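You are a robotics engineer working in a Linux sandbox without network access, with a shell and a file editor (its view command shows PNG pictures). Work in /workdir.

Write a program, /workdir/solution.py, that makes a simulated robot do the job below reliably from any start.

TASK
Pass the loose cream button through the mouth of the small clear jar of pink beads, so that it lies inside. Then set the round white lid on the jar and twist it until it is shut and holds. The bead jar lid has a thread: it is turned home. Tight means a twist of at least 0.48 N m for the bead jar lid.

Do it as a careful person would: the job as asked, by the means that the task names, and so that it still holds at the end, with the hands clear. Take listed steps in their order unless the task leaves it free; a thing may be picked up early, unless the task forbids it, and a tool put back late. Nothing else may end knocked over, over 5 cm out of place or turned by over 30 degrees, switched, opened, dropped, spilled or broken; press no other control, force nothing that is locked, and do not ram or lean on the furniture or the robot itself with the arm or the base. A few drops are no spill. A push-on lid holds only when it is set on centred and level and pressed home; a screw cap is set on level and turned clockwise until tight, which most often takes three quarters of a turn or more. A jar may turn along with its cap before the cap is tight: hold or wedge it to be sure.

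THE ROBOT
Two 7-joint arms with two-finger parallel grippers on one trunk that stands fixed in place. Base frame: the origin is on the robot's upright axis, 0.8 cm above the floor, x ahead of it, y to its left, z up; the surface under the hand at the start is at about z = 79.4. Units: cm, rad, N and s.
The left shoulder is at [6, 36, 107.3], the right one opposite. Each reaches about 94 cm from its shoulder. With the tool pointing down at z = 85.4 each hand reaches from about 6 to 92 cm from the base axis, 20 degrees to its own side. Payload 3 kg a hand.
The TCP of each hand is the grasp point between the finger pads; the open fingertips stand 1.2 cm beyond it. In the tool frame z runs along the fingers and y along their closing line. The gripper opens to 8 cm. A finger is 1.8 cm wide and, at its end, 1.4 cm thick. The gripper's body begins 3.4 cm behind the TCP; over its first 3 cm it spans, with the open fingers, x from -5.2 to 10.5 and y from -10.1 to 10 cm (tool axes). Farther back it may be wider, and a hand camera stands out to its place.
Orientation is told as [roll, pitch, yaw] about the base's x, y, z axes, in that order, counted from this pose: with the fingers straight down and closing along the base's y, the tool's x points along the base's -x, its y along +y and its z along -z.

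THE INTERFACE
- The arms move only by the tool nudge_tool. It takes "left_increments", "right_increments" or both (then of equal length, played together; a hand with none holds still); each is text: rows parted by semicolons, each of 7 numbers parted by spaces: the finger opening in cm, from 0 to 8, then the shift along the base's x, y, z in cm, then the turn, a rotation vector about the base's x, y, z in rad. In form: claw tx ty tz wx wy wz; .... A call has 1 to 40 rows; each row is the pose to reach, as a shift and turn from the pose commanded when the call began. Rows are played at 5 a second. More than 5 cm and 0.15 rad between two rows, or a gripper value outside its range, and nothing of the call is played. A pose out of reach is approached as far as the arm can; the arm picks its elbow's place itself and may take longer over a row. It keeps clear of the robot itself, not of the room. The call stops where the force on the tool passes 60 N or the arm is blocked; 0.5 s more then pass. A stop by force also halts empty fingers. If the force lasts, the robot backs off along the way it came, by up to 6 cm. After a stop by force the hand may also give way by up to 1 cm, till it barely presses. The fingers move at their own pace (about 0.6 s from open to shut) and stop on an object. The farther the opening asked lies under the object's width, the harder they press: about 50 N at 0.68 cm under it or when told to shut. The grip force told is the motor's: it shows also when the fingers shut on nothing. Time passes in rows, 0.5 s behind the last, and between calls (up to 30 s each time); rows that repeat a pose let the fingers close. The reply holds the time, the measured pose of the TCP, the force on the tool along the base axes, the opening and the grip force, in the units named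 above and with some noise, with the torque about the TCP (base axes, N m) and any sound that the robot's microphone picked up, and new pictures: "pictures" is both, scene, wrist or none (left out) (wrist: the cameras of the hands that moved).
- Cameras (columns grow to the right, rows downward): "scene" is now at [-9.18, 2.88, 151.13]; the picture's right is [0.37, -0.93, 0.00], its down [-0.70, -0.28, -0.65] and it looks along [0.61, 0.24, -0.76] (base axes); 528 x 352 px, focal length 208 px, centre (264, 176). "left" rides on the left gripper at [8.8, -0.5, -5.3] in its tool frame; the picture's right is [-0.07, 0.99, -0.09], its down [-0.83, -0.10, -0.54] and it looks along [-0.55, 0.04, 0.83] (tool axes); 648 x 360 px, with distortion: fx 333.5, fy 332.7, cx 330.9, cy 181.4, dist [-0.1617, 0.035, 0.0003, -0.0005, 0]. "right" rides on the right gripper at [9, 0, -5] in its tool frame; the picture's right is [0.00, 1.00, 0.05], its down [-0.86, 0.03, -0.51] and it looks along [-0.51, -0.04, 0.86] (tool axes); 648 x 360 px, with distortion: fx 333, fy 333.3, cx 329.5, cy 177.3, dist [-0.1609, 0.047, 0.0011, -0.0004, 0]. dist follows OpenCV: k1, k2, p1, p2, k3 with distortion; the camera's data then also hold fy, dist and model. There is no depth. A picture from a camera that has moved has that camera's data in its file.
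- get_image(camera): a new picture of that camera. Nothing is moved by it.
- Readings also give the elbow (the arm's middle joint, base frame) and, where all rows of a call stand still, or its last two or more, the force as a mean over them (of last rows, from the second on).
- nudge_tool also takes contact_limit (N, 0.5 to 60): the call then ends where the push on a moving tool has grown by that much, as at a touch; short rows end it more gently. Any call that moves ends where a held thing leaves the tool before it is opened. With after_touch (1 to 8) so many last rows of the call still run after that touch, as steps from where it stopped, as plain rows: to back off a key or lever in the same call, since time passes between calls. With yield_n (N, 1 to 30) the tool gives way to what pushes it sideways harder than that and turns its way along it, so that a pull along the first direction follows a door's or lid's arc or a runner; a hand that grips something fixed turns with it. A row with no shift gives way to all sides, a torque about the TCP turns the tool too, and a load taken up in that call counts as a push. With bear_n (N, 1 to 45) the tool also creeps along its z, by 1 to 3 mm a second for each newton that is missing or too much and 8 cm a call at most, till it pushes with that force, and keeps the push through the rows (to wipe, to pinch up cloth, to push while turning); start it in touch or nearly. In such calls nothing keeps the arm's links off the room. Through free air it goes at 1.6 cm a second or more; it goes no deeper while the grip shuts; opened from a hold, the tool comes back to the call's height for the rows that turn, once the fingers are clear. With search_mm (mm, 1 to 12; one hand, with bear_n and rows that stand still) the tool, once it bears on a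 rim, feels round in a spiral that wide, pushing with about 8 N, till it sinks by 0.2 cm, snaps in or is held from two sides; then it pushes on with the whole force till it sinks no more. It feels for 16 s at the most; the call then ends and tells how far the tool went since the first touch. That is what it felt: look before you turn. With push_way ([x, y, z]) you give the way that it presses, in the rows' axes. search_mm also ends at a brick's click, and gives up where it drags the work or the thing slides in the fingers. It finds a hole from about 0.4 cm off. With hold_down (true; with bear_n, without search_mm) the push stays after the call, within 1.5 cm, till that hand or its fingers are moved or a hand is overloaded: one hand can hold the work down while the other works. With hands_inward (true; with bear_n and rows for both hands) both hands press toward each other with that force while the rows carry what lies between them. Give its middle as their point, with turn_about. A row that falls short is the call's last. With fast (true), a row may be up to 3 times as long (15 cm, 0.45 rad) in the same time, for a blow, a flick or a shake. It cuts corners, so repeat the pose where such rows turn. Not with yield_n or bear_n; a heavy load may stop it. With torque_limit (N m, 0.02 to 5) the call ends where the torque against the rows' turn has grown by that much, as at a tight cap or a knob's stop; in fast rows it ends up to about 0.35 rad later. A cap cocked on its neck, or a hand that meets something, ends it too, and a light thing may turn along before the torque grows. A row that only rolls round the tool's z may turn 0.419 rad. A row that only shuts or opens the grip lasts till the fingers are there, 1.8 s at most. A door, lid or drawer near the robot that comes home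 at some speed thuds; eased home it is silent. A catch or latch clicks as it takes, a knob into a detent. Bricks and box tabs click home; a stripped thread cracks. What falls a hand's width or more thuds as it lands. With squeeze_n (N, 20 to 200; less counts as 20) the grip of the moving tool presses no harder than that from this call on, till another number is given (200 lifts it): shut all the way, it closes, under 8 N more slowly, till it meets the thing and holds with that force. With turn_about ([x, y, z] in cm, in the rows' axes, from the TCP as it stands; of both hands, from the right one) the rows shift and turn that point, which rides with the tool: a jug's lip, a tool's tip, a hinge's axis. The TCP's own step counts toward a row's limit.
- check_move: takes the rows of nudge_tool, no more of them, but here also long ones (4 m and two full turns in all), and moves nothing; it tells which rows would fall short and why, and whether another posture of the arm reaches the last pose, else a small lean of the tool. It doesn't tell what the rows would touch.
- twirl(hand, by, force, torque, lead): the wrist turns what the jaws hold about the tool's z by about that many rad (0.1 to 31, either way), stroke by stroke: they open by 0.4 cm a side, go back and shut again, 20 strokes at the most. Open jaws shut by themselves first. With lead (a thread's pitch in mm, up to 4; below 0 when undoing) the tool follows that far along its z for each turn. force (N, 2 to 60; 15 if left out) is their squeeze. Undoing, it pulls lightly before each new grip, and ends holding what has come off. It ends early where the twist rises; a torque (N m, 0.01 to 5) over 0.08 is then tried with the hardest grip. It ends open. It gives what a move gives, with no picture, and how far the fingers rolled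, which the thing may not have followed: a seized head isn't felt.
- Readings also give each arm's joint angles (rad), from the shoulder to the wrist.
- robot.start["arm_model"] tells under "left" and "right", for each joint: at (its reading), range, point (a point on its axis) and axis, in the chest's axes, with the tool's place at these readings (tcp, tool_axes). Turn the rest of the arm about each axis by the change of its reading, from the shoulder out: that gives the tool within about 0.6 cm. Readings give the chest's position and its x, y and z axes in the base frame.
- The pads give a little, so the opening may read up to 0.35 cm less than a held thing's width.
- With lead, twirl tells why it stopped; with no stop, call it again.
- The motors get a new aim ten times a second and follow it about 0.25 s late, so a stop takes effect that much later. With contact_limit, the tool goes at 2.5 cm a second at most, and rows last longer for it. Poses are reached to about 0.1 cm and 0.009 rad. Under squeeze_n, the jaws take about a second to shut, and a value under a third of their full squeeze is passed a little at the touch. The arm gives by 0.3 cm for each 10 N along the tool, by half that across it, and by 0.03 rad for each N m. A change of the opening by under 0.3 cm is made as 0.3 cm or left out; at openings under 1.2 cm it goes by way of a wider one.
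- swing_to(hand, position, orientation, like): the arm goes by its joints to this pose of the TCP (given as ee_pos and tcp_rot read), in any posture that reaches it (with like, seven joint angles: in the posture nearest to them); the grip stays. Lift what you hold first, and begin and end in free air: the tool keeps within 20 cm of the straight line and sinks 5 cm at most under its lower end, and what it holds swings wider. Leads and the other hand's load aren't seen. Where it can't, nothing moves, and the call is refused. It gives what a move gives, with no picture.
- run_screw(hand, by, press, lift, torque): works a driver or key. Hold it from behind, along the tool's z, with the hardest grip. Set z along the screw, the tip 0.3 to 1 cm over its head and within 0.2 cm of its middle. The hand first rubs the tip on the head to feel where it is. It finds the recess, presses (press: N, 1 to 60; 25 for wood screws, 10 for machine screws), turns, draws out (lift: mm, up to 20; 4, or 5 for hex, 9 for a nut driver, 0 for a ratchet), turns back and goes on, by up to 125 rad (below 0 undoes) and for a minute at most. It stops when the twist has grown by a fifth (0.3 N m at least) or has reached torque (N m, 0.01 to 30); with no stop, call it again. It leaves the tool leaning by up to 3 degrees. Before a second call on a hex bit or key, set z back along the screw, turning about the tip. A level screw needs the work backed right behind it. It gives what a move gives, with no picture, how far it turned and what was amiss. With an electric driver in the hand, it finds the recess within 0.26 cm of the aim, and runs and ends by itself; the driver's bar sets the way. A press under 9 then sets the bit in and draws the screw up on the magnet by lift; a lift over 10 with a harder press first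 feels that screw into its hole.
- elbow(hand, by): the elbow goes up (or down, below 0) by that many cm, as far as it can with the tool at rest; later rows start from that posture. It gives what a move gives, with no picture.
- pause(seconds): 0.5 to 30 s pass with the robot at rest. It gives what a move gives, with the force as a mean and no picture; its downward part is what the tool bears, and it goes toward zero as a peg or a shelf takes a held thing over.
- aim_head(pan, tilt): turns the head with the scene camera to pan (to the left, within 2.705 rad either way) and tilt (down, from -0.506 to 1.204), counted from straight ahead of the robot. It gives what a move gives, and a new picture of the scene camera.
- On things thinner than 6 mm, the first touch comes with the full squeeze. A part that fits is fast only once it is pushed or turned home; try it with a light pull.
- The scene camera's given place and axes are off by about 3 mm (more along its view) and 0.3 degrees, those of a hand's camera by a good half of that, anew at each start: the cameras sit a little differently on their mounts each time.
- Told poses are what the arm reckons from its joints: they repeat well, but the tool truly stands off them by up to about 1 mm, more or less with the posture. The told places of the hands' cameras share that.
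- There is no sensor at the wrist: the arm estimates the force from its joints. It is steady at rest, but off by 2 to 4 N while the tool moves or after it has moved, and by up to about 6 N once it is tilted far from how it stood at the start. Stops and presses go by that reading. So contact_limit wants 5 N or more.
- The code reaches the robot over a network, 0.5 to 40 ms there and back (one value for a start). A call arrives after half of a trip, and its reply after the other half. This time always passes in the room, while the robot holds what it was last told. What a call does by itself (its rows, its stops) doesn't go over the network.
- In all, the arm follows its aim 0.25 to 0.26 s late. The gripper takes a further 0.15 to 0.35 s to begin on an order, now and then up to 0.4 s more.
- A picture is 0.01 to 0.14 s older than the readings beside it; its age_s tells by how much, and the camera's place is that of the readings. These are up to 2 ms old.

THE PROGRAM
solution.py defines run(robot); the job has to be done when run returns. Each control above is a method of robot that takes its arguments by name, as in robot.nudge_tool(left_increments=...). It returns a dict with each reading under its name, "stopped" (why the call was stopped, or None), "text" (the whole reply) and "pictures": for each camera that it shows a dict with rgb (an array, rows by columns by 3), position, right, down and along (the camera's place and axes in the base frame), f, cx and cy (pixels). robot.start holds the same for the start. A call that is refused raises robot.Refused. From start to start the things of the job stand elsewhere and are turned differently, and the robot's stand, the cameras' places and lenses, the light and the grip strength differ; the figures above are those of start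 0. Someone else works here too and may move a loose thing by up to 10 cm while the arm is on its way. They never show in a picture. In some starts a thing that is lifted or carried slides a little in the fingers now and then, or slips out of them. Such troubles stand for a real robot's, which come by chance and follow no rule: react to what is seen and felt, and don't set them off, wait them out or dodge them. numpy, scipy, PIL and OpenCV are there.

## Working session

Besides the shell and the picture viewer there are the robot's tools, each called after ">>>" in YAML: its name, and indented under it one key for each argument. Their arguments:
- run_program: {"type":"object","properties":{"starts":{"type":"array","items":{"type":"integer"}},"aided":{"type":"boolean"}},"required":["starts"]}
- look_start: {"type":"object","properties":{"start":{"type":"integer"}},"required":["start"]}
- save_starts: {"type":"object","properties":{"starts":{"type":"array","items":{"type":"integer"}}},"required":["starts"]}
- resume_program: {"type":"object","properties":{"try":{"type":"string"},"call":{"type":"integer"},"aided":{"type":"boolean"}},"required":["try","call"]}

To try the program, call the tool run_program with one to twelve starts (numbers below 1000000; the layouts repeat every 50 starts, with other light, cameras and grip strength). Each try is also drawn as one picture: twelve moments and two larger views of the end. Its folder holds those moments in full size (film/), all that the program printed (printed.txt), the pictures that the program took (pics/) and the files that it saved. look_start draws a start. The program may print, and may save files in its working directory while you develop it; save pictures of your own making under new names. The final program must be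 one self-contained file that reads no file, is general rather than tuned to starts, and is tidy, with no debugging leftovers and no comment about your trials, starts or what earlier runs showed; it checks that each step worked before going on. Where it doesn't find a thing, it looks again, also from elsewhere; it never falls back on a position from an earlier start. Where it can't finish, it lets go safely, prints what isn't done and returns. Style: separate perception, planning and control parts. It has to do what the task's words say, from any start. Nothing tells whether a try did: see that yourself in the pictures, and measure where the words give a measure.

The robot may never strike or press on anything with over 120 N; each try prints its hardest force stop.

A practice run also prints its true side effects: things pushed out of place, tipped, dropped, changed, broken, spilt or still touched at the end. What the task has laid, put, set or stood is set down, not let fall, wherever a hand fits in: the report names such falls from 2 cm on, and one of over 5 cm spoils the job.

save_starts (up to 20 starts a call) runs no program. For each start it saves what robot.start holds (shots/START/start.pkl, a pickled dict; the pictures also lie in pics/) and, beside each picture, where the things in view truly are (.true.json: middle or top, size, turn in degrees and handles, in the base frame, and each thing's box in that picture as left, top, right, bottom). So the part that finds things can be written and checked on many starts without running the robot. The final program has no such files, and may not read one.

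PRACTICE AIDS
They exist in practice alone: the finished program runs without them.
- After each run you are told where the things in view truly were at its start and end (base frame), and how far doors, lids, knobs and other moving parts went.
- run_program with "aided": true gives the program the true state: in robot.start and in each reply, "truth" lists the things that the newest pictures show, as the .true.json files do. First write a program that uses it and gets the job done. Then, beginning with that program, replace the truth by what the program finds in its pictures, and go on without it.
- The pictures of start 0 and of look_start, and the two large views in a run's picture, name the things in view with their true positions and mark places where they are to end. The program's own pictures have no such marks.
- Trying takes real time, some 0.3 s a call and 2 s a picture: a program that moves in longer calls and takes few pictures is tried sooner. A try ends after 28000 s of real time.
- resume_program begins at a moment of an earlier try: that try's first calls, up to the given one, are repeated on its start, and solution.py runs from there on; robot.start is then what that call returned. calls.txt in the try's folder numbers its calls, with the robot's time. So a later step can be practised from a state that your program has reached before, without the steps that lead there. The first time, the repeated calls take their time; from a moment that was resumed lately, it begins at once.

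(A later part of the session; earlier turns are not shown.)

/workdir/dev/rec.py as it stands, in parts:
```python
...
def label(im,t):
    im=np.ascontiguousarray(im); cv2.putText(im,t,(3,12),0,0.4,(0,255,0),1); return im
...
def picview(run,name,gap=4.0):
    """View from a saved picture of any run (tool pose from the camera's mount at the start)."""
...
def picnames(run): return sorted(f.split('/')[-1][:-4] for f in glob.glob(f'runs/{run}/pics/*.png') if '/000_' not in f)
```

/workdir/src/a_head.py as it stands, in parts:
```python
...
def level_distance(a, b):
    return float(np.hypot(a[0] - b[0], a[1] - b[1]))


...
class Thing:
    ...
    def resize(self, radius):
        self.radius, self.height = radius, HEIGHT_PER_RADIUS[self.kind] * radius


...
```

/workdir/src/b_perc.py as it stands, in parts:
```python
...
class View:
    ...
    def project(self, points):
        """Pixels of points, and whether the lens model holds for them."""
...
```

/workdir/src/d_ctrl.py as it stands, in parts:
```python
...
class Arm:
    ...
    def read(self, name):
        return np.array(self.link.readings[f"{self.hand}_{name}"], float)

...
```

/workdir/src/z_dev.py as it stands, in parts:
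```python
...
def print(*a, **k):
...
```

>>> run_program:
  starts: [36,37,38,39,40,41,42,43,44,45]

```text
start 36: the program ran to its end; ended at 348 s after 260 calls; force stops 0; side effects: none; picture: runs/047_start36/film.png
truly, at the start (base frame, cm): button middle [60.8, 3.6, 73.1], turned 111.0 degrees; bead jar top [50.4, 6.3, 73.3], turned -180.0 degrees; bead jar middle [50.4, 6.3, 76.1], turned -180.0 degrees; bead jar lid middle [59.1, -17.1, 73.5], turned -66.0 degrees; stamp positioner lid middle [77.1, -42.1, 74.0], turned to -0.0 degrees (shut 0.0, open 174.0); round greeting stamp middle [77.6, -40.6, 73.6], turned 86.0 degrees; stamp positioner middle [77.9, -42.1, 73.5], turned -94.0 degrees; red ink pad lid middle [68.5, -57.9, 74.4], turned to -0.0 degrees (shut 0.0, open 118.0); red ink pad middle [68.6, -57.8, 73.6], turned -47.0 degrees; garden stamp case middle [84.2, 38.4, 73.5], turned -92.0 degrees
truly, at the end (base frame, cm): button middle [50.8, 6.4, 76.0], turned 177.0 degrees; bead jar top [50.5, 6.4, 73.3], turned 176.0 degrees; bead jar middle [50.5, 6.4, 76.1], turned 176.0 degrees
truly, parts that move: stamp positioner lid turns from 0 (shut) to 174 (open) degrees: -0 at the start, -0 to -0 on the way, -0 at the end; red ink pad lid turns from 0 (shut) to 118 (open) degrees: -0 at the start, -0 to -0 on the way, -0 at the end; tea stamp case lid turns from 0 (shut) to 90 (open) degrees: -0 at the start, -0 to -0 on the way, -0 at the end; tea stamp case sleeve turns from 0 (shut) to 5 (open) degrees: -0 at the start, -0 to -0 on the way, -0 at the end; tea stamp case spine turns from 0 (shut) to 90 (open) degrees: -0 at the start, -0 to -0 on the way, -0 at the end; month stamp case spine turns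 from 0 (shut) to 90 (open) degrees: -0 at the start, -0 to -0 on the way, -0 at the end; month stamp case lid turns from 0 (shut) to 90 (open) degrees: -0 at the start, -0 to -0 on the way, -0 at the end
Setback in putting the button into the jar: the button does not show where the hand expects it
The lid is tightened with 0.86 N m.
The job is done.

start 37: the program ran to its end; ended at 331 s after 232 calls; force stops 0; side effects: none; picture: runs/047_start37/film.png
truly, at the start (base frame, cm): button middle [55.2, 23.9, 78.5], turned -59.0 degrees; bead jar top [59.0, -12.2, 78.7], turned -25.0 degrees; bead jar middle [59.0, -12.2, 81.7], turned -25.0 degrees; tumbler middle [53.6, -36.4, 83.2], turned 174.0 degrees; bead jar lid middle [58.1, -21.5, 78.9], turned -39.0 degrees; garden stamp case middle [79.5, 37.1, 78.9], turned -92.0 degrees; garden stamp case spine middle [79.8, 45.0, 78.6], turned to 90.0 degrees (shut 0.0, open 90.0)
truly, at the end (base frame, cm): button middle [59.8, -12.2, 81.6], turned -17.0 degrees; bead jar top [59.3, -12.0, 78.7], turned -28.0 degrees; bead jar middle [59.3, -12.0, 81.7], turned -28.0 degrees; tumbler middle [53.6, -36.4, 83.2], turned 174.0 degrees
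truly, parts that move: garden stamp case spine turns from 0 (shut) to 90 (open) degrees: 90 at the start, 90 to 90 on the way, 90 at the end; stamp positioner lid turns from 0 (shut) to 174 (open) degrees: -0 at the start, -0 to -0 on the way, -0 at the end; red ink pad lid turns from 0 (shut) to 118 (open) degrees: -0 at the start, -0 to -0 on the way, -0 at the end; month stamp case spine turns from 0 (shut) to 90 (open) degrees: -0 at the start, -0 to -0 on the way, -0 at the end; month stamp case lid turns from 0 (shut) to 90 (open) degrees: -0 at the start, -0 to -0 on the way, -0 at the end; tea stamp case lid turns from 0 (shut) to 90 (open) degrees: -0 at the start, -0 to -0 on the way, -0 at the end; tea stamp case spine turns from 0 (shut) to 90 (open) degrees: -0 at the start, -0 to -0 on the way, -0 at the end; tea stamp case sleeve turns from 0 (shut) to 5 (open) degrees: -0 at the start, -0 to -0 on the way, -0 at the end
The lid is tightened with 0.88 N m.
The job is done.

start 38: the program ran to its end; ended at 322 s after 235 calls; force stops 0; side effects: none; picture: runs/047_start38/film.png
truly, at the start (base frame, cm): button middle [54.1, -0.3, 72.7], turned 23.0 degrees; bead jar top [51.6, -11.9, 72.9], turned -158.0 degrees; bead jar middle [51.6, -11.9, 75.6], turned -158.0 degrees; bead jar lid middle [62.4, -21.0, 73.1], turned -57.0 degrees; grid paper pad middle [84.6, -1.9, 72.9], turned -94.0 degrees; tea stamp case sleeve middle [92.9, 11.3, 74.4], turned to -0.0 degrees (shut 0.0, open 5.0); tea stamp case lid middle [92.8, 10.8, 74.2], turned to -0.0 degrees (shut 0.0, open 90.0); garden stamp case middle [82.7, 35.7, 73.0], turned -92.0 degrees; tea stamp case middle [92.9, 11.2, 73.4], turned -94.0 degrees; stamp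 positioner lid middle [75.8, -43.6, 73.6], turned to -0.0 degrees (shut 0.0, open 174.0); tea stamp case spine middle [93.3, 17.6, 73.8], turned to -0.0 degrees (shut 0.0, open 90.0); round greeting stamp middle [76.2, -42.2, 73.2], turned 86.0 degrees; stamp positioner middle [76.5, -43.7, 73.0], turned -94.0 degrees; November stamp middle [90.3, -4.1, 73.5], turned -135.0 degrees; sailboat stamp middle [91.0, -4.7, 74.0], turned 45.0 degrees; gift tag stamp middle [94.0, -2.0, 73.5], turned -135.0 degrees
truly, at the end (base frame, cm): button middle [51.3, -11.4, 75.4], turned 77.0 degrees; bead jar top [51.5, -11.8, 72.9], turned -156.0 degrees; bead jar middle [51.5, -11.8, 75.6], turned -156.0 degrees
truly, parts that move: tea stamp case sleeve turns from 0 (shut) to 5 (open) degrees: -0 at the start, -0 to -0 on the way, -0 at the end; tea stamp case lid turns from 0 (shut) to 90 (open) degrees: -0 at the start, -0 to -0 on the way, -0 at the end; stamp positioner lid turns from 0 (shut) to 174 (open) degrees: -0 at the start, -0 to -0 on the way, -0 at the end; tea stamp case spine turns from 0 (shut) to 90 (open) degrees: -0 at the start, -0 to -0 on the way, -0 at the end; month stamp case spine turns from 0 (shut) to 90 (open) degrees: -0 at the start, -0 to -0 on the way, -0 at the end; month stamp case lid turns from 0 (shut) to 90 (open) degrees: -0 at the start, -0 to -0 on the way, -0 at the end; red ink pad lid turns from 0 (shut) to 118 (open) degrees: -0 at the start, -0 to -0 on the way, -0 at the end
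The lid is tightened with 0.80 N m.
The job is done.

start 39: the program ran to its end; ended at 343 s after 258 calls; force stops 0; side effects: none; picture: runs/047_start39/film.png
truly, at the start (base frame, cm): button middle [57.5, 2.4, 82.0], turned -97.0 degrees; bead jar top [48.0, 21.9, 82.2], turned 132.0 degrees; bead jar middle [48.0, 21.9, 85.3], turned 132.0 degrees; bead jar lid middle [56.2, -10.8, 82.4], turned -111.0 degrees; tumbler middle [51.3, 40.2, 86.4], turned -36.0 degrees; grid paper pad middle [79.8, 6.5, 82.2], turned -84.0 degrees
truly, at the end (base frame, cm): button middle [48.5, 23.1, 85.1], turned 160.0 degrees; bead jar top [48.2, 21.9, 82.2], turned 131.0 degrees; bead jar middle [48.2, 21.9, 85.3], turned 131.0 degrees; tumbler middle [51.3, 40.2, 86.4], turned -36.0 degrees; bead jar lid middle [48.2, 21.9, 88.6], turned -22.0 degrees
truly, parts that move: red ink pad lid turns from 0 (shut) to 118 (open) degrees: -0 at the start, -0 to -0 on the way, -0 at the end; stamp positioner lid turns from 0 (shut) to 174 (open) degrees: -0 at the start, -0 to -0 on the way, -0 at the end; blue ink pad lid turns from 0 (shut) to 118 (open) degrees: -0 at the start, -0 to -0 on the way, -0 at the end; garden stamp case spine turns from 0 (shut) to 90 (open) degrees: 90 at the start, 90 to 90 on the way, 90 at the end; tea stamp case spine turns from 0 (shut) to 90 (open) degrees: -0 at the start, -0 to -0 on the way, -0 at the end; tea stamp case sleeve turns from 0 (shut) to 5 (open) degrees: -0 at the start, -0 to -0 on the way, -0 at the end; tea stamp case lid turns from 0 (shut) to 90 (open) degrees: -0 at the start, -0 to -0 on the way, -0 at the end; garden stamp case sleeve turns from 0 (shut) to 5 (open) degrees: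 -0 at the start, -0 to -0 on the way, -0 at the end
Setback in putting the button into the jar: the button does not show where the hand expects it
The lid is tightened with 0.89 N m.
The job is done.

start 40: the program ran to its end; ended at 346 s after 272 calls; force stops 0; side effects: none; picture: runs/047_start40/film.png
truly, at the start (base frame, cm): button middle [52.5, 30.6, 81.1], turned -62.0 degrees; bead jar top [67.3, 14.6, 81.3], turned 108.0 degrees; bead jar middle [67.3, 14.6, 84.4], turned 108.0 degrees; tumbler middle [57.4, -2.7, 85.7], turned 103.0 degrees; bead jar lid middle [53.7, -12.3, 81.6], turned -88.0 degrees; garden stamp case middle [82.2, 45.2, 81.5], turned -88.0 degrees; garden stamp case spine middle [81.9, 53.3, 81.3], turned to 90.0 degrees (shut 0.0, open 90.0); garden stamp case sleeve middle [81.6, 61.3, 81.2], turned to -0.0 degrees (shut 0.0, open 5.0); garden stamp case lid middle [81.6, 61.9, 81.4], turned to 90.0 degrees (shut 0.0, open 90.0); grid paper pad middle [87.5, 3.5, 81.3], turned -89.0 degrees; tea stamp case spine middle [95.6, 25.9, 82.4], turned to -0.0 degrees (shut 0.0, open 90.0)
truly, at the end (base frame, cm): button middle [67.7, 15.3, 84.3], turned -2.0 degrees; bead jar top [67.3, 14.8, 81.3], turned 96.0 degrees; bead jar middle [67.3, 14.8, 84.4], turned 96.0 degrees
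truly, parts that move: garden stamp case spine turns from 0 (shut) to 90 (open) degrees: 90 at the start, 90 to 90 on the way, 90 at the end; garden stamp case sleeve turns from 0 (shut) to 5 (open) degrees: -0 at the start, -0 to -0 on the way, -0 at the end; garden stamp case lid turns from 0 (shut) to 90 (open) degrees: 90 at the start, 90 to 90 on the way, 90 at the end; tea stamp case spine turns from 0 (shut) to 90 (open) degrees: -0 at the start, -0 to -0 on the way, -0 at the end; red ink pad lid turns from 0 (shut) to 118 (open) degrees: -0 at the start, -0 to -0 on the way, -0 at the end; stamp positioner lid turns from 0 (shut) to 174 (open) degrees: -0 at the start, -0 to -0 on the way, -0 at the end; tea stamp case sleeve turns from 0 (shut) to 5 (open) degrees: -0 at the start, -0 to -0 on the way, -0 at the end; tea stamp case lid turns from 0 (shut) to 90 (open) degrees: -0 at the start, -0 to -0 on the way, -0 at the end
The lid is tightened with 0.84 N m.
The job is done.

start 41: the program ran to its end; ended at 331 s after 241 calls; force stops 0; side effects: none; picture: runs/047_start41/film.png
truly, at the start (base frame, cm): button middle [50.4, 9.3, 77.4], turned -146.0 degrees; bead jar top [38.5, 1.0, 77.6], turned 41.0 degrees; bead jar middle [38.5, 1.0, 80.6], turned 41.0 degrees; tumbler middle [51.6, 28.8, 81.8], turned -52.0 degrees; bead jar lid middle [45.6, -17.3, 77.8], turned -59.0 degrees; garden stamp case middle [76.1, 35.0, 77.8], turned -92.0 degrees; garden stamp case spine middle [76.3, 42.9, 77.5], turned to 90.0 degrees (shut 0.0, open 90.0); grid paper pad middle [78.5, -5.6, 77.6], turned -93.0 degrees; tea stamp case spine middle [87.7, 15.5, 78.6], turned to -0.0 degrees (shut 0.0, open 90.0); round greeting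 stamp middle [69.7, -49.3, 77.9], turned 87.0 degrees; month stamp case spine middle [85.9, -15.5, 78.6], turned to -0.0 degrees (shut 0.0, open 90.0); stamp positioner lid middle [69.2, -50.8, 78.4], turned to -0.0 degrees (shut 0.0, open 174.0); tea stamp case sleeve middle [87.3, 8.7, 79.3], turned to -0.0 degrees (shut 0.0, open 5.0); tea stamp case lid middle [87.3, 8.2, 79.1], turned to -0.0 degrees (shut 0.0, open 90.0); stamp positioner middle [70.0, -50.8, 77.8], turned -93.0 degrees
truly, at the end (base frame, cm): button middle [38.9, 1.8, 80.2], turned -131.0 degrees; bead jar top [38.5, 1.4, 77.6], turned 40.0 degrees; bead jar middle [38.5, 1.4, 80.6], turned 40.0 degrees
truly, parts that move: garden stamp case spine turns from 0 (shut) to 90 (open) degrees: 90 at the start, 90 to 90 on the way, 90 at the end; tea stamp case spine turns from 0 (shut) to 90 (open) degrees: -0 at the start, -0 to -0 on the way, -0 at the end; month stamp case spine turns from 0 (shut) to 90 (open) degrees: -0 at the start, -0 to -0 on the way, -0 at the end; stamp positioner lid turns from 0 (shut) to 174 (open) degrees: -0 at the start, -0 to -0 on the way, -0 at the end; tea stamp case sleeve turns from 0 (shut) to 5 (open) degrees: -0 at the start, -0 to -0 on the way, -0 at the end; tea stamp case lid turns from 0 (shut) to 90 (open) degrees: -0 at the start, -0 to -0 on the way, -0 at the end; red ink pad lid turns from 0 (shut) to 118 (open) degrees: -0 at the start, -0 to -0 on the way, -0 at the end
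The lid is tightened with 0.79 N m.
The job is done.

start 42: the program ran to its end; ended at 309 s after 234 calls; force stops 0; side effects: none; picture: runs/047_start42/film.png
truly, at the start (base frame, cm): button middle [60.1, -7.1, 82.4], turned 137.0 degrees; bead jar top [39.7, 11.1, 82.6], turned -84.0 degrees; bead jar middle [39.7, 11.1, 85.7], turned -84.0 degrees; tumbler middle [48.1, 33.0, 86.9], turned -123.0 degrees; bead jar lid middle [49.7, -18.9, 82.8], turned -148.0 degrees; garden stamp case middle [78.6, 35.7, 82.8], turned -92.0 degrees; grid paper pad middle [80.5, -6.8, 82.6], turned -94.0 degrees; month stamp case spine middle [88.2, -17.2, 83.6], turned to -0.0 degrees (shut 0.0, open 90.0); garden stamp case spine middle [79.0, 43.8, 82.5], turned to 90.0 degrees (shut 0.0, open 90.0); December stamp middle [85.9, -8.4, 83.3], turned -135.0 degrees; sailboat stamp middle [87.6, -10.0, 83.9], turned 45.0 degrees; round greeting stamp middle [70.7, -52.3, 83.0], turned 86.0 degrees; stamp positioner lid middle [70.2, -53.9, 83.4], turned to -0.0 degrees (shut 0.0, open 174.0); apple stamp middle [91.9, -14.2, 83.9], turned 45.0 degrees; stamp positioner middle [71.0, -53.9, 82.8], turned -94.0 degrees; craft mat middle [90.0, -9.7, 82.3], turned -94.0 degrees
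truly, at the end (base frame, cm): bead jar top [39.8, 11.4, 82.6], turned -86.0 degrees; bead jar middle [39.8, 11.4, 85.7], turned -86.0 degrees; tumbler middle [48.1, 33.0, 86.9], turned -123.0 degrees
truly, parts that move: month stamp case spine turns from 0 (shut) to 90 (open) degrees: -0 at the start, -0 to -0 on the way, -0 at the end; garden stamp case spine turns from 0 (shut) to 90 (open) degrees: 90 at the start, 90 to 90 on the way, 90 at the end; stamp positioner lid turns from 0 (shut) to 174 (open) degrees: -0 at the start, -0 to -0 on the way, -0 at the end; red ink pad lid turns from 0 (shut) to 118 (open) degrees: -0 at the start, -0 to -0 on the way, -0 at the end; tea stamp case lid turns from 0 (shut) to 90 (open) degrees: -0 at the start, -0 to -0 on the way, -0 at the end; tea stamp case sleeve turns from 0 (shut) to 5 (open) degrees: -0 at the start, -0 to -0 on the way, -0 at the end; tea stamp case spine turns from 0 (shut) to 90 (open) degrees: -0 at the start, -0 to -0 on the way, -0 at the end; month stamp case sleeve turns from 0 (shut) to 5 (open) degrees: 0 at the start, 0 to 0 on the way, 0 at the end
Setback in putting the button into the jar: stopped in row 5 (right hand): the held thing left the tool; the commanded pose is now the measured one
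The lid is tightened with 0.77 N m.
The job is done.

start 43: the program ran to its end; ended at 344 s after 245 calls; force stops 0; side effects: none; picture: runs/047_start43/film.png
truly, at the start (base frame, cm): button middle [55.4, 11.7, 72.2], turned -169.0 degrees; bead jar top [55.4, 2.7, 72.4], turned -10.0 degrees; bead jar middle [55.4, 2.7, 75.2], turned -10.0 degrees; bead jar lid middle [56.6, -18.6, 72.6], turned -125.0 degrees; garden stamp case middle [76.4, 37.5, 72.6], turned -89.0 degrees; garden stamp case spine middle [76.3, 44.9, 72.3], turned to 90.0 degrees (shut 0.0, open 90.0); tea stamp case spine middle [88.0, 19.8, 73.3], turned to -0.0 degrees (shut 0.0, open 90.0); garden stamp case sleeve middle [76.2, 52.1, 72.2], turned to -0.0 degrees (shut 0.0, open 5.0); garden stamp case lid middle [76.2, 52.5, 72.5], turned to 90.0 degrees (shut 0.0, open 90.0); tea stamp case sleeve middle [87.9, 13.4, 74.0], turned to -0.0 degrees (shut 0.0, open 5.0); tea stamp case lid middle [87.9, 12.9, 73.8], turned to -0.0 degrees (shut 0.0, open 90.0); tea stamp case middle [87.9, 13.3, 72.9], turned -91.0 degrees; round greeting stamp middle [73.7, -41.3, 72.7], turned 89.0 degrees; grid paper pad middle [80.2, -0.2, 72.4], turned -91.0 degrees; stamp positioner lid middle [73.3, -42.7, 73.1], turned to -0.0 degrees (shut 0.0, open 174.0); stamp positioner middle [74.1, -42.8, 72.5], turned -91.0 degrees
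truly, at the end (base frame, cm): button middle [56.1, 2.6, 75.0], turned 80.0 degrees; bead jar top [55.6, 2.3, 72.4], turned -20.0 degrees; bead jar middle [55.6, 2.3, 75.2], turned -20.0 degrees
truly, parts that move: garden stamp case spine turns from 0 (shut) to 90 (open) degrees: 90 at the start, 90 to 90 on the way, 90 at the end; tea stamp case spine turns from 0 (shut) to 90 (open) degrees: -0 at the start, -0 to -0 on the way, -0 at the end; garden stamp case sleeve turns from 0 (shut) to 5 (open) degrees: -0 at the start, -0 to -0 on the way, -0 at the end; garden stamp case lid turns from 0 (shut) to 90 (open) degrees: 90 at the start, 90 to 90 on the way, 90 at the end; tea stamp case sleeve turns from 0 (shut) to 5 (open) degrees: -0 at the start, -0 to -0 on the way, -0 at the end; tea stamp case lid turns from 0 (shut) to 90 (open) degrees: -0 at the start, -0 to -0 on the way, -0 at the end; stamp positioner lid turns from 0 (shut) to 174 (open) degrees: -0 at the start, -0 to -0 on the way, -0 at the end; red ink pad lid turns from 0 (shut) to 118 (open) degrees: -0 at the start, -0 to -0 on the way, -0 at the end
The lid is tightened with 0.90 N m.
The job is done.

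start 44: the program ran to its end; ended at 339 s after 232 calls; force stops 0; side effects: none; picture: runs/047_start44/film.png
truly, at the start (base frame, cm): button middle [49.5, -10.5, 72.4], turned -14.0 degrees; bead jar top [47.2, 20.0, 72.6], turned -142.0 degrees; bead jar middle [47.2, 20.0, 75.4], turned -142.0 degrees; bead jar lid middle [52.2, -18.6, 72.8], turned -86.0 degrees; tumbler middle [45.7, 41.2, 76.8], turned -45.0 degrees; garden stamp case middle [72.6, 38.5, 72.8], turned -86.0 degrees; garden stamp case spine middle [72.1, 45.8, 72.6], turned to 90.0 degrees (shut 0.0, open 90.0); tea stamp case spine middle [85.2, 21.6, 73.6], turned to -0.0 degrees (shut 0.0, open 90.0); tea stamp case sleeve middle [85.5, 15.3, 74.2], turned to -0.0 degrees (shut 0.0, open 5.0); tea stamp case lid middle [85.5, 14.8, 74.0], turned to -0.0 degrees (shut 0.0, open 90.0); tea stamp case middle [85.5, 15.2, 73.2], turned -87.0 degrees; grid paper pad middle [78.7, 1.3, 72.6], turned -87.0 degrees; month stamp case spine middle [86.6, -7.1, 73.6], turned to -0.0 degrees (shut 0.0, open 90.0); garden stamp case sleeve middle [71.5, 53.0, 72.5], turned to -0.0 degrees (shut 0.0, open 5.0); December stamp middle [83.7, 0.4, 73.3], turned -128.0 degrees; round greeting stamp middle [74.9, -39.9, 73.0], turned 93.0 degrees
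truly, at the end (base frame, cm): button middle [47.2, 19.6, 75.3], turned -105.0 degrees; bead jar top [47.5, 20.1, 72.6], turned -143.0 degrees; bead jar middle [47.5, 20.1, 75.4], turned -143.0 degrees; tumbler middle [45.7, 41.2, 76.8], turned -45.0 degrees
truly, parts that move: garden stamp case spine turns from 0 (shut) to 90 (open) degrees: 90 at the start, 90 to 90 on the way, 90 at the end; tea stamp case spine turns from 0 (shut) to 90 (open) degrees: -0 at the start, -0 to -0 on the way, -0 at the end; tea stamp case sleeve turns from 0 (shut) to 5 (open) degrees: -0 at the start, -0 to -0 on the way, -0 at the end; tea stamp case lid turns from 0 (shut) to 90 (open) degrees: -0 at the start, -0 to -0 on the way, -0 at the end; month stamp case spine turns from 0 (shut) to 90 (open) degrees: -0 at the start, -0 to -0 on the way, -0 at the end; garden stamp case sleeve turns from 0 (shut) to 5 (open) degrees: -0 at the start, -0 to -0 on the way, -0 at the end; stamp positioner lid turns from 0 (shut) to 174 (open) degrees: -0 at the start, -0 to -0 on the way, -0 at the end; red ink pad lid turns from 0 (shut) to 118 (open) degrees: -0 at the start, -0 to -0 on the way, -0 at the end
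The lid is tightened with 0.98 N m.
The job is done.

start 45: the program ran to its end; ended at 458 s after 368 calls; force stops 0; side effects: none; picture: runs/047_start45/film.png
truly, at the start (base frame, cm): button middle [47.8, 13.7, 80.4], turned 17.0 degrees; bead jar top [48.4, -9.9, 80.7], turned -22.0 degrees; bead jar middle [48.4, -9.9, 83.7], turned -22.0 degrees; tumbler middle [56.0, 30.7, 85.3], turned -70.0 degrees; bead jar lid middle [55.7, -1.7, 80.9], turned -32.0 degrees
truly, at the end (base frame, cm): button middle [48.7, -9.6, 83.7], turned 76.0 degrees; bead jar top [48.1, -9.7, 80.7], turned -25.0 degrees; bead jar middle [48.1, -9.7, 83.7], turned -25.0 degrees; tumbler middle [56.0, 30.7, 85.3], turned -70.0 degrees
truly, parts that move: red ink pad lid turns from 0 (shut) to 118 (open) degrees: -0 at the start, -0 to -0 on the way, -0 at the end; stamp positioner lid turns from 0 (shut) to 174 (open) degrees: -0 at the start, -0 to -0 on the way, -0 at the end; month stamp case spine turns from 0 (shut) to 90 (open) degrees: -0 at the start, -0 to -0 on the way, -0 at the end
Setback in setting the lid on the jar: the lid does not go over the jar's neck
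Setback in setting the lid on the jar: the lid does not show where the hand expects it
The lid is tightened with 0.85 N m.
The job is done.
```

```bash
cd /workdir && cat dev/mont.py && cat > dev/t14.py <<'EOF'
exec(open('dev/rec.py').read())
J={36:(50.5,6.4,76.1),37:(59.3,-12,81.7),38:(51.5,-11.8,75.6),39:(48.2,21.9,85.3),40:(67.3,14.8,84.4),41:(38.5,1.4,80.6),42:(39.8,11.4,85.7),43:(55.6,2.3,75.2),44:(47.5,20.1,75.4),45:(48.1,-9.7,83.7)}
rn='047'
if len(sys.argv)>1: rn,J=sys.argv[1],eval(sys.argv[2])
tiles=[]
for s,c in J.items():
    run=f'{rn}_start{s}'; c=np.array(c); vs=[(k,picview(run,k)) for k in picnames(run)]
    def crop(k,v,half):
        px,_=v.project(c+(0,0,.6)); h=int(half*333/np.linalg.norm(v.eye-c))
        im=cv2.getRectSubPix(cv2.imread(f'runs/{run}/pics/{k}.png'),(2*h,2*h),tuple(map(float,px)))
        return label(cv2.resize((255*(im/255.)**0.7).astype(np.uint8),(240,240),interpolation=cv2.INTER_CUBIC),f'{s} {k}')
    above=[(k,v) for k,v in vs if level_distance(v.eye,c)<1.2 and v.eye[2]-c[2]<25]
    tiles.append(np.vstack([crop(*above[-3],4),crop(*vs[-1],5.5)]))
while len(tiles)%5: tiles.append(0*tiles[0])
cv2.imwrite(f'view/check_{rn}.png',np.vstack([np.hstack(tiles[i:i+5]) for i in range(0,len(tiles),5)]))
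EOF
python dev/t14.py
```

```text
import sys,cv2,numpy as np
def mont(fs,out,cols=3,sc=1.0):
    ims=[cv2.imread(f) if isinstance(f,str) else f for f in fs]
    if sc!=1: ims=[cv2.resize(i,None,fx=sc,fy=sc,interpolation=cv2.INTER_CUBIC if sc>1 else cv2.INTER_AREA) for i in ims]
    h=max(i.shape[0] for i in ims);w=max(i.shape[1] for i in ims)
    rows=(len(ims)+cols-1)//cols
    M=np.zeros((rows*h,cols*w,3),np.uint8)
    for k,i in enumerate(ims):
        M[k//cols*h:k//cols*h+i.shape[0],k%cols*w:k%cols*w+i.shape[1]]=i
    cv2.imwrite(out,M)
if __name__=='__main__':
    mont(sys.argv[4:],sys.argv[1],int(sys.argv[2]),float(sys.argv[3]))
```

View /workdir/view/check_047.png

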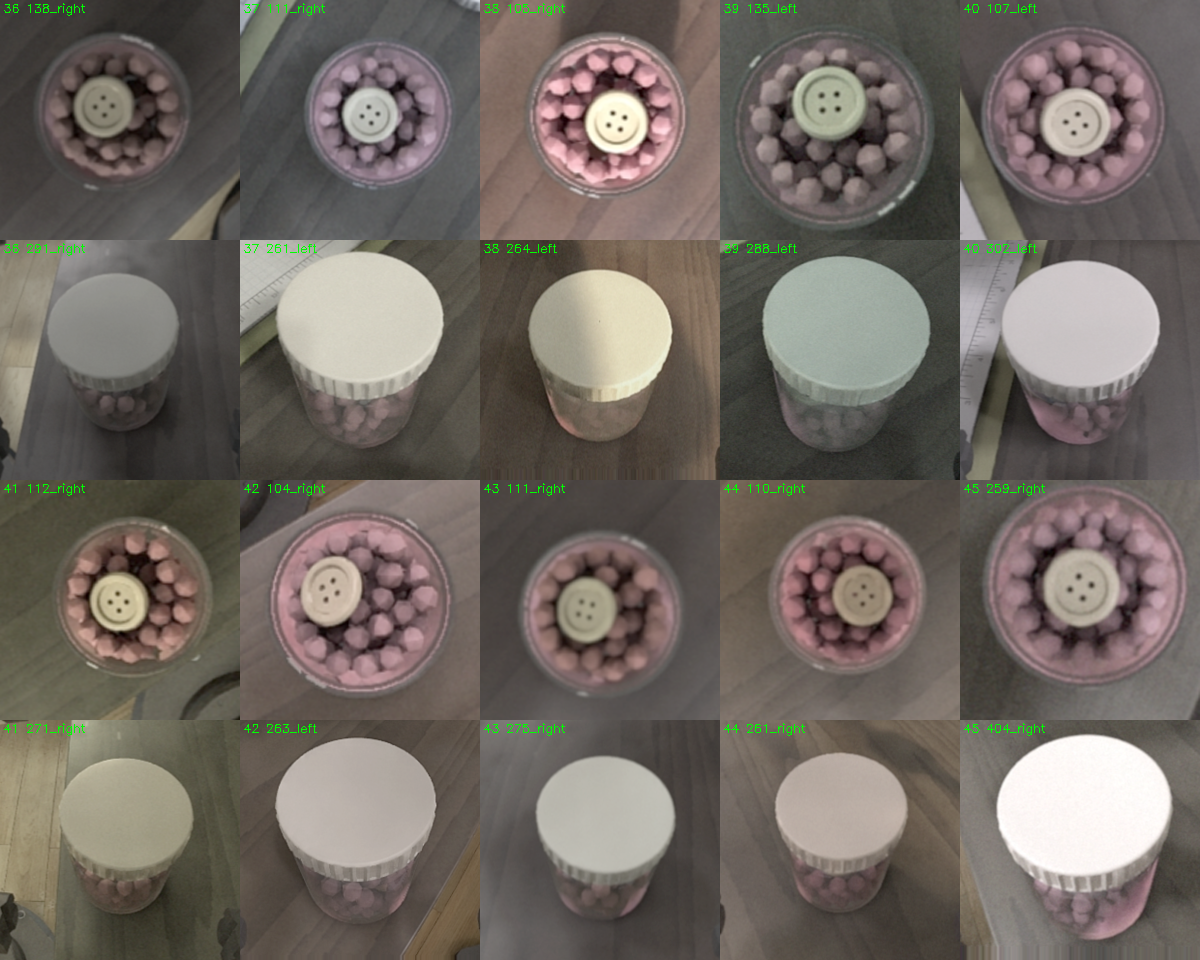

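View /workdir/runs/047_start45/film.png

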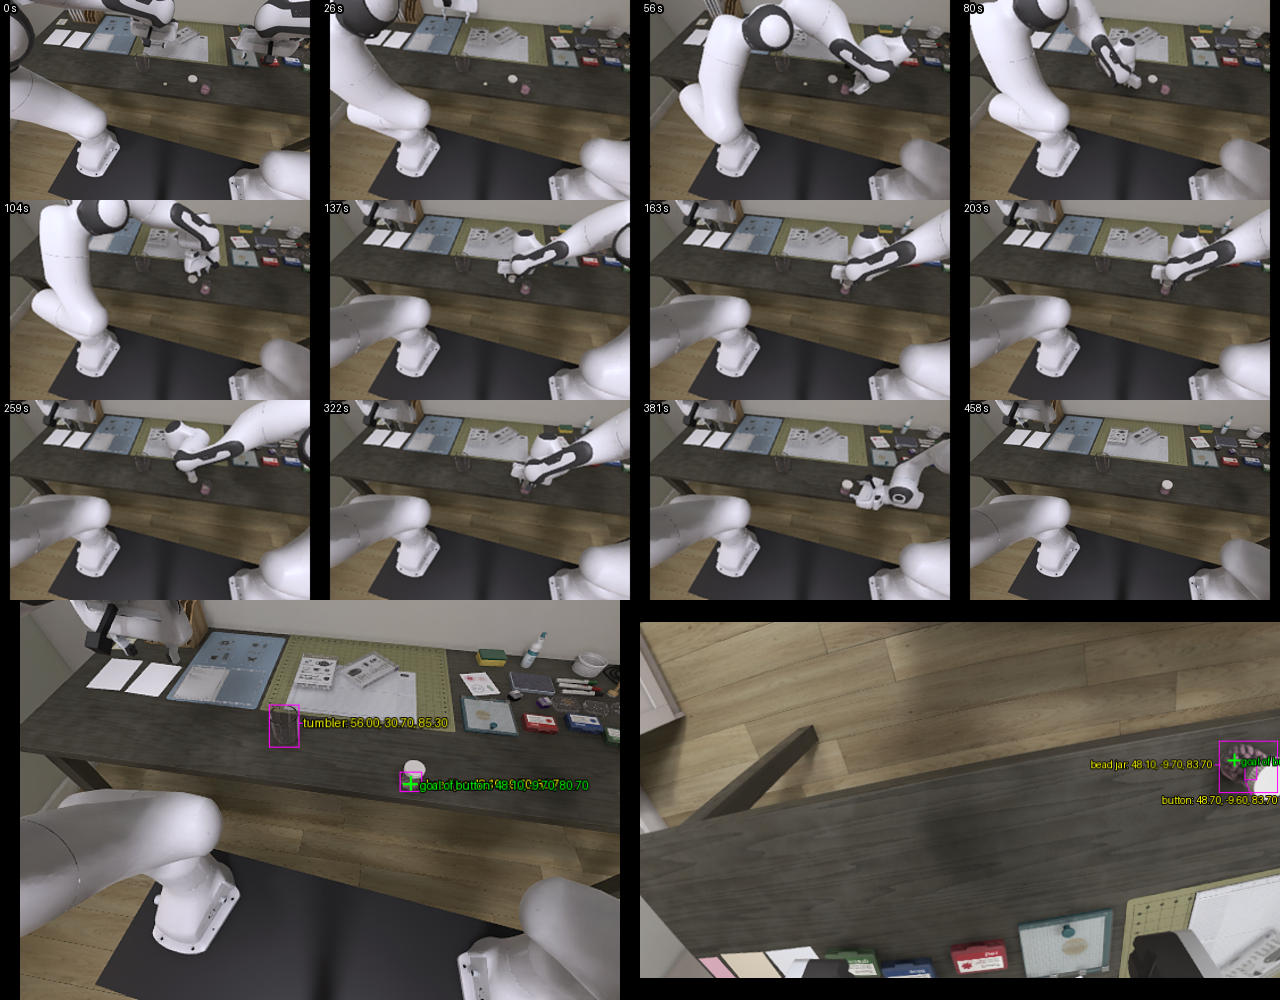

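```bash
cd /workdir && cmp solution.py solution_final_047.bak && cat > dev/t15.py <<'EOF'
exec(open('dev/rec.py').read())
for s in (36,39,42,45):
    run=f'047_start{s}'
    print(s,[(k,tuple(np.round(picview(run,k).eye).astype(int))) for k in picnames(run)[8:] if int(k[:3])<(110 if s!=45 else 275) and (s!=45 or int(k[:3])>215)])
EOF
python dev/t15.py; sed -n 62,80p runs/047_start42/calls.txt | tr '\n' ';'
```

```text
36 [('041_left', (50, 6, 92)), ('046_left', (50, 6, 92)), ('052_left', (61, 3, 92)), ('063_left', (56, 11, 81)), ('069_left', (50, 6, 92)), ('074_left', (61, 4, 92)), ('078_left', (57, 10, 92)), ('088_left', (51, 11, 84)), ('098_left', (50, 6, 92)), ('106_left', (45, -1, 87))]
39 [('041_left', (48, 22, 101)), ('046_left', (48, 22, 101)), ('052_left', (57, 2, 101)), ('063_left', (50, 6, 90)), ('069_left', (48, 22, 101)), ('075_left', (58, 2, 101)), ('078_left', (57, 2, 108)), ('081_left', (57, 2, 115)), ('085_left', (58, 11, 101)), ('092_left', (51, 15, 90)), ('103_left', (48, 22, 101))]
42 [('041_right', (40, 11, 102)), ('046_right', (40, 11, 102)), ('052_right', (60, -7, 102)), ('061_right', (53, -12, 91)), ('071_right', (40, 11, 102)), ('077_right', (32, 16, 97)), ('088_right', (40, 11, 102)), ('090_right', (40, 11, 102)), ('096_right', (49, -19, 102)), ('098_right', (49, -19, 102)), ('104_right', (40, 11, 102))]
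45 [('220_right', (47, -4, 87)), ('224_right', (47, -4, 87)), ('229_right', (56, -2, 99)), ('231_right', (56, -2, 99)), ('236_right', (48, -10, 99)), ('246_right', (47, -3, 89)), ('251_right', (56, -2, 99)), ('254_right', (56, -2, 99)), ('259_right', (48, -10, 99)), ('269_right', (64, -3, 89))]
62 89.0 s nudge_tool;63 90.0 s pause;64 90.0 s get_image;65 91.2 s nudge_tool;66 92.3 s nudge_tool;67 93.5 s nudge_tool;68 94.8 s nudge_tool;69 95.9 s nudge_tool;70 95.9 s check_move;71 95.9 s check_move;72 97.8 s nudge_tool;73 98.8 s pause;74 98.8 s get_image;75 100.8 s pause;76 100.8 s get_image;77 100.9 s check_move;78 101.0 s check_move;79 103.7 s nudge_tool;80 104.7 s pause;
```

>>> run_program:
  starts: [46,47,48,49]

```text
start 46: the program ran to its end; ended at 330 s after 220 calls; force stops 0; side effects: none; picture: runs/048_start46/film.png
truly, at the start (base frame, cm): button middle [64.4, 15.6, 79.7], turned -126.0 degrees; bead jar top [64.3, -5.7, 79.9], turned -113.0 degrees; bead jar middle [64.3, -5.7, 82.9], turned -113.0 degrees; bead jar lid middle [58.4, -24.1, 80.1], turned -84.0 degrees; tumbler middle [58.9, 30.2, 84.7], turned -63.0 degrees; round greeting stamp middle [74.6, -47.6, 80.3], turned 85.0 degrees; stamp positioner lid middle [74.0, -49.2, 80.7], turned to -0.0 degrees (shut 0.0, open 174.0); stamp positioner middle [74.9, -49.2, 80.1], turned -95.0 degrees; grid paper pad middle [84.7, -3.4, 79.9], turned -95.0 degrees; garden stamp case middle [83.5, 38.0, 80.1], turned -93.0 degrees; tea stamp case sleeve middle [94.2, 10.8, 81.6], turned to -0.0 degrees (shut 0.0, open 5.0); tea stamp case lid middle [94.1, 10.3, 81.4], turned to -0.0 degrees (shut 0.0, open 90.0)
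truly, at the end (base frame, cm): button middle [63.0, 23.9, 79.7], turned -127.0 degrees; bead jar top [64.3, -5.7, 79.9], turned -113.0 degrees; bead jar middle [64.3, -5.7, 82.9], turned -113.0 degrees
truly, parts that move: stamp positioner lid turns from 0 (shut) to 174 (open) degrees: -0 at the start, -0 to -0 on the way, -0 at the end; tea stamp case sleeve turns from 0 (shut) to 5 (open) degrees: -0 at the start, -0 to -0 on the way, -0 at the end; tea stamp case lid turns from 0 (shut) to 90 (open) degrees: -0 at the start, -0 to -0 on the way, -0 at the end; red ink pad lid turns from 0 (shut) to 118 (open) degrees: -0 at the start, -0 to -0 on the way, -0 at the end; month stamp case spine turns from 0 (shut) to 90 (open) degrees: -0 at the start, -0 to -0 on the way, -0 at the end; month stamp case lid turns from 0 (shut) to 90 (open) degrees: -0 at the start, -0 to -0 on the way, -0 at the end; month stamp case sleeve turns from 0 (shut) to 5 (open) degrees: 0 at the start, 0 to 0 on the way, 0 at the end; garden stamp case spine turns from 0 (shut) to 90 (open) degrees: 90 at the start, 90 to 90 on the way, 90 at the end
Setback in putting the button into the jar: the left hand falls short of its goal
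Setback in putting the button into the jar: the button does not show where the hand expects it
Setback in putting the button into the jar: the right hand falls short of its goal
Setback in putting the button into the jar: the left hand falls short of its goal
Setback in putting the button into the jar: the right hand cannot look down on the button
Setback in putting the button into the jar: the left hand falls short of its goal
Setback in putting the button into the jar: the right hand cannot look down on the button
Setback in putting the button into the jar: the left hand falls short of its goal
Setback in putting the button into the jar: the right hand cannot look down on the button
Setback in putting the button into the jar: the left hand falls short of its goal
Setback in putting the button into the jar: the right hand cannot look down on the button
Setback in putting the button into the jar: the left hand falls short of its goal
Setback in putting the button into the jar: the right hand cannot look down on the button
Setback in putting the button into the jar: the left hand falls short of its goal
Setback in putting the button into the jar: the right hand cannot look down on the button
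Setback in putting the button into the jar: the left hand falls short of its goal
Setback in putting the button into the jar: the right hand cannot look down on the button
Setback in putting the button into the jar: the left hand falls short of its goal
Setback in putting the button into the jar: the right hand cannot look down on the button
Setback in putting the button into the jar: the left hand falls short of its goal
Not done: putting the button into the jar, setting the lid on the jar, turning the lid home, tightening the lid

start 47: the program ran to its end; ended at 226 s after 207 calls; force stops 0; side effects: none; picture: runs/048_start47/film.png
truly, at the start (base frame, cm): button middle [54.5, 21.7, 71.6], turned -102.0 degrees; bead jar top [61.6, 25.9, 71.8], turned -103.0 degrees; bead jar middle [61.6, 25.9, 74.6], turned -103.0 degrees; bead jar lid middle [56.4, -10.0, 72.0], turned -111.0 degrees; tumbler middle [58.8, 6.3, 76.0], turned 113.0 degrees
truly, at the end (base frame, cm): button middle [55.9, 12.3, 71.6], turned -102.0 degrees; bead jar top [61.6, 25.9, 71.8], turned -103.0 degrees; bead jar middle [61.6, 25.9, 74.6], turned -103.0 degrees
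truly, parts that move: garden stamp case spine turns from 0 (shut) to 90 (open) degrees: 90 at the start, 90 to 90 on the way, 90 at the end; tea stamp case spine turns from 0 (shut) to 90 (open) degrees: -0 at the start, -0 to -0 on the way, -0 at the end; tea stamp case sleeve turns from 0 (shut) to 5 (open) degrees: -0 at the start, -0 to -0 on the way, -0 at the end; tea stamp case lid turns from 0 (shut) to 90 (open) degrees: -0 at the start, -0 to -0 on the way, -0 at the end; garden stamp case sleeve turns from 0 (shut) to 5 (open) degrees: -0 at the start, -0 to -0 on the way, -0 at the end; garden stamp case lid turns from 0 (shut) to 90 (open) degrees: 90 at the start, 90 to 90 on the way, 90 at the end; month stamp case spine turns from 0 (shut) to 90 (open) degrees: -0 at the start, -0 to -0 on the way, -0 at the end
Setback in putting the button into the jar: the button does not show where the hand expects it
Setback in putting the button into the jar: the left hand has no way to bring the button to the jar
Setback in putting the button into the jar: the right hand cannot look down on the jar
Setback in putting the button into the jar: the left hand has no way to bring the button to the jar
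Setback in putting the button into the jar: the right hand cannot look down on the jar
Setback in putting the button into the jar: the left hand has no way to bring the button to the jar
Setback in putting the button into the jar: the right hand cannot look down on the jar
Setback in putting the button into the jar: the left hand has no way to bring the button to the jar
Setback in putting the button into the jar: the right hand cannot look down on the jar
Setback in putting the button into the jar: the left hand has no way to bring the button to the jar
Setback in putting the button into the jar: the right hand cannot look down on the jar
Setback in putting the button into the jar: the left hand has no way to bring the button to the jar
Setback in putting the button into the jar: the right hand cannot look down on the jar
Setback in putting the button into the jar: the left hand has no way to bring the button to the jar
Setback in putting the button into the jar: the right hand cannot look down on the jar
Setback in putting the button into the jar: the left hand has no way to bring the button to the jar
Setback in putting the button into the jar: the right hand cannot look down on the jar
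Setback in putting the button into the jar: the left hand has no way to bring the button to the jar
Setback in putting the button into the jar: the right hand cannot look down on the jar
Setback in putting the button into the jar: the left hand has no way to bring the button to the jar
Not done: putting the button into the jar, setting the lid on the jar, turning the lid home, tightening the lid

start 48: the program ran to its end; ended at 370 s after 272 calls; force stops 2, the hardest at 60 N; side effects: none; picture: runs/048_start48/film.png
truly, at the start (base frame, cm): bead jar top [48.4, 5.7, 82.6], turned 2.0 degrees; bead jar middle [48.4, 5.7, 85.7], turned 2.0 degrees; bead jar lid middle [51.7, -15.0, 82.8], turned -56.0 degrees
truly, at the end (base frame, cm): button middle [48.9, 6.2, 85.5], turned 70.0 degrees; bead jar top [48.5, 5.9, 82.6], turned 1.0 degrees; bead jar middle [48.5, 5.9, 85.7], turned 1.0 degrees
truly, parts that move: red ink pad lid turns from 0 (shut) to 118 (open) degrees: -0 at the start, -0 to -0 on the way, -0 at the end; stamp positioner lid turns from 0 (shut) to 174 (open) degrees: -0 at the start, -0 to -0 on the way, -0 at the end; blue ink pad lid turns from 0 (shut) to 118 (open) degrees: -0 at the start, -0 to -0 on the way, -0 at the end; tea stamp case lid turns from 0 (shut) to 90 (open) degrees: -0 at the start, -0 to -0 on the way, -0 at the end; tea stamp case sleeve turns from 0 (shut) to 5 (open) degrees: -0 at the start, -0 to -0 on the way, -0 at the end; month stamp case spine turns from 0 (shut) to 90 (open) degrees: -0 at the start, -0 to -0 on the way, -0 at the end; tea stamp case spine turns from 0 (shut) to 90 (open) degrees: -0 at the start, -0 to -0 on the way, -0 at the end; garden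 stamp case spine turns from 0 (shut) to 90 (open) degrees: 90 at the start, 90 to 90 on the way, 90 at the end
Setback in putting the button into the jar: stopped in row 16 (left hand): the force on the tool passed its limit at 60 N (the readings are from after the stop); the commanded pose is now the measured one
Setback in putting the button into the jar: stopped in row 16 (left hand): the force on the tool passed its limit at 60 N (the readings are from after the stop); the commanded pose is now the measured one
The lid is tightened with 0.82 N m.
The job is done.

start 49: the program ran to its end; ended at 371 s after 268 calls; force stops 0; side effects: none; picture: runs/048_start49/film.png
truly, at the start (base frame, cm): button middle [52.6, 10.0, 81.2], turned -175.0 degrees; bead jar top [61.4, 9.3, 81.5], turned 22.0 degrees; bead jar middle [61.4, 9.3, 84.6], turned 22.0 degrees; bead jar lid middle [58.2, -27.3, 81.7], turned -42.0 degrees; tumbler middle [54.4, 30.0, 85.7], turned 18.0 degrees; round greeting stamp middle [75.4, -54.5, 81.8], turned 92.0 degrees; stamp positioner lid middle [75.1, -56.1, 82.3], turned to -0.0 degrees (shut 0.0, open 174.0); stamp positioner middle [75.9, -56.1, 81.7], turned -88.0 degrees; grid paper pad middle [85.8, -7.2, 81.5], turned -94.0 degrees; month stamp case spine middle [93.4, -17.6, 82.5], turned to -0.0 degrees (shut 0.0, open 90.0)
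truly, at the end (base frame, cm): button middle [61.6, 10.1, 84.4], turned 122.0 degrees; bead jar top [61.3, 9.5, 81.5], turned 17.0 degrees; bead jar middle [61.3, 9.5, 84.6], turned 17.0 degrees; tumbler middle [54.4, 30.0, 85.7], turned 18.0 degrees
truly, parts that move: stamp positioner lid turns from 0 (shut) to 174 (open) degrees: -0 at the start, -0 to -0 on the way, -0 at the end; month stamp case spine turns from 0 (shut) to 90 (open) degrees: -0 at the start, -0 to -0 on the way, -0 at the end; red ink pad lid turns from 0 (shut) to 118 (open) degrees: -0 at the start, -0 to -0 on the way, -0 at the end; tea stamp case spine turns from 0 (shut) to 90 (open) degrees: -0 at the start, -0 to -0 on the way, -0 at the end; tea stamp case sleeve turns from 0 (shut) to 5 (open) degrees: -0 at the start, -0 to -0 on the way, -0 at the end; tea stamp case lid turns from 0 (shut) to 90 (open) degrees: -0 at the start, -0 to -0 on the way, -0 at the end; garden stamp case spine turns from 0 (shut) to 90 (open) degrees: 90 at the start, 90 to 90 on the way, 90 at the end; garden stamp case sleeve turns from 0 (shut) to 5 (open) degrees: -0 at the start, -0 to -0 on the way, -0 at the end
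Setback in putting the button into the jar: the button does not show where the hand expects it
The lid is tightened with 0.92 N m.
The job is done.
```

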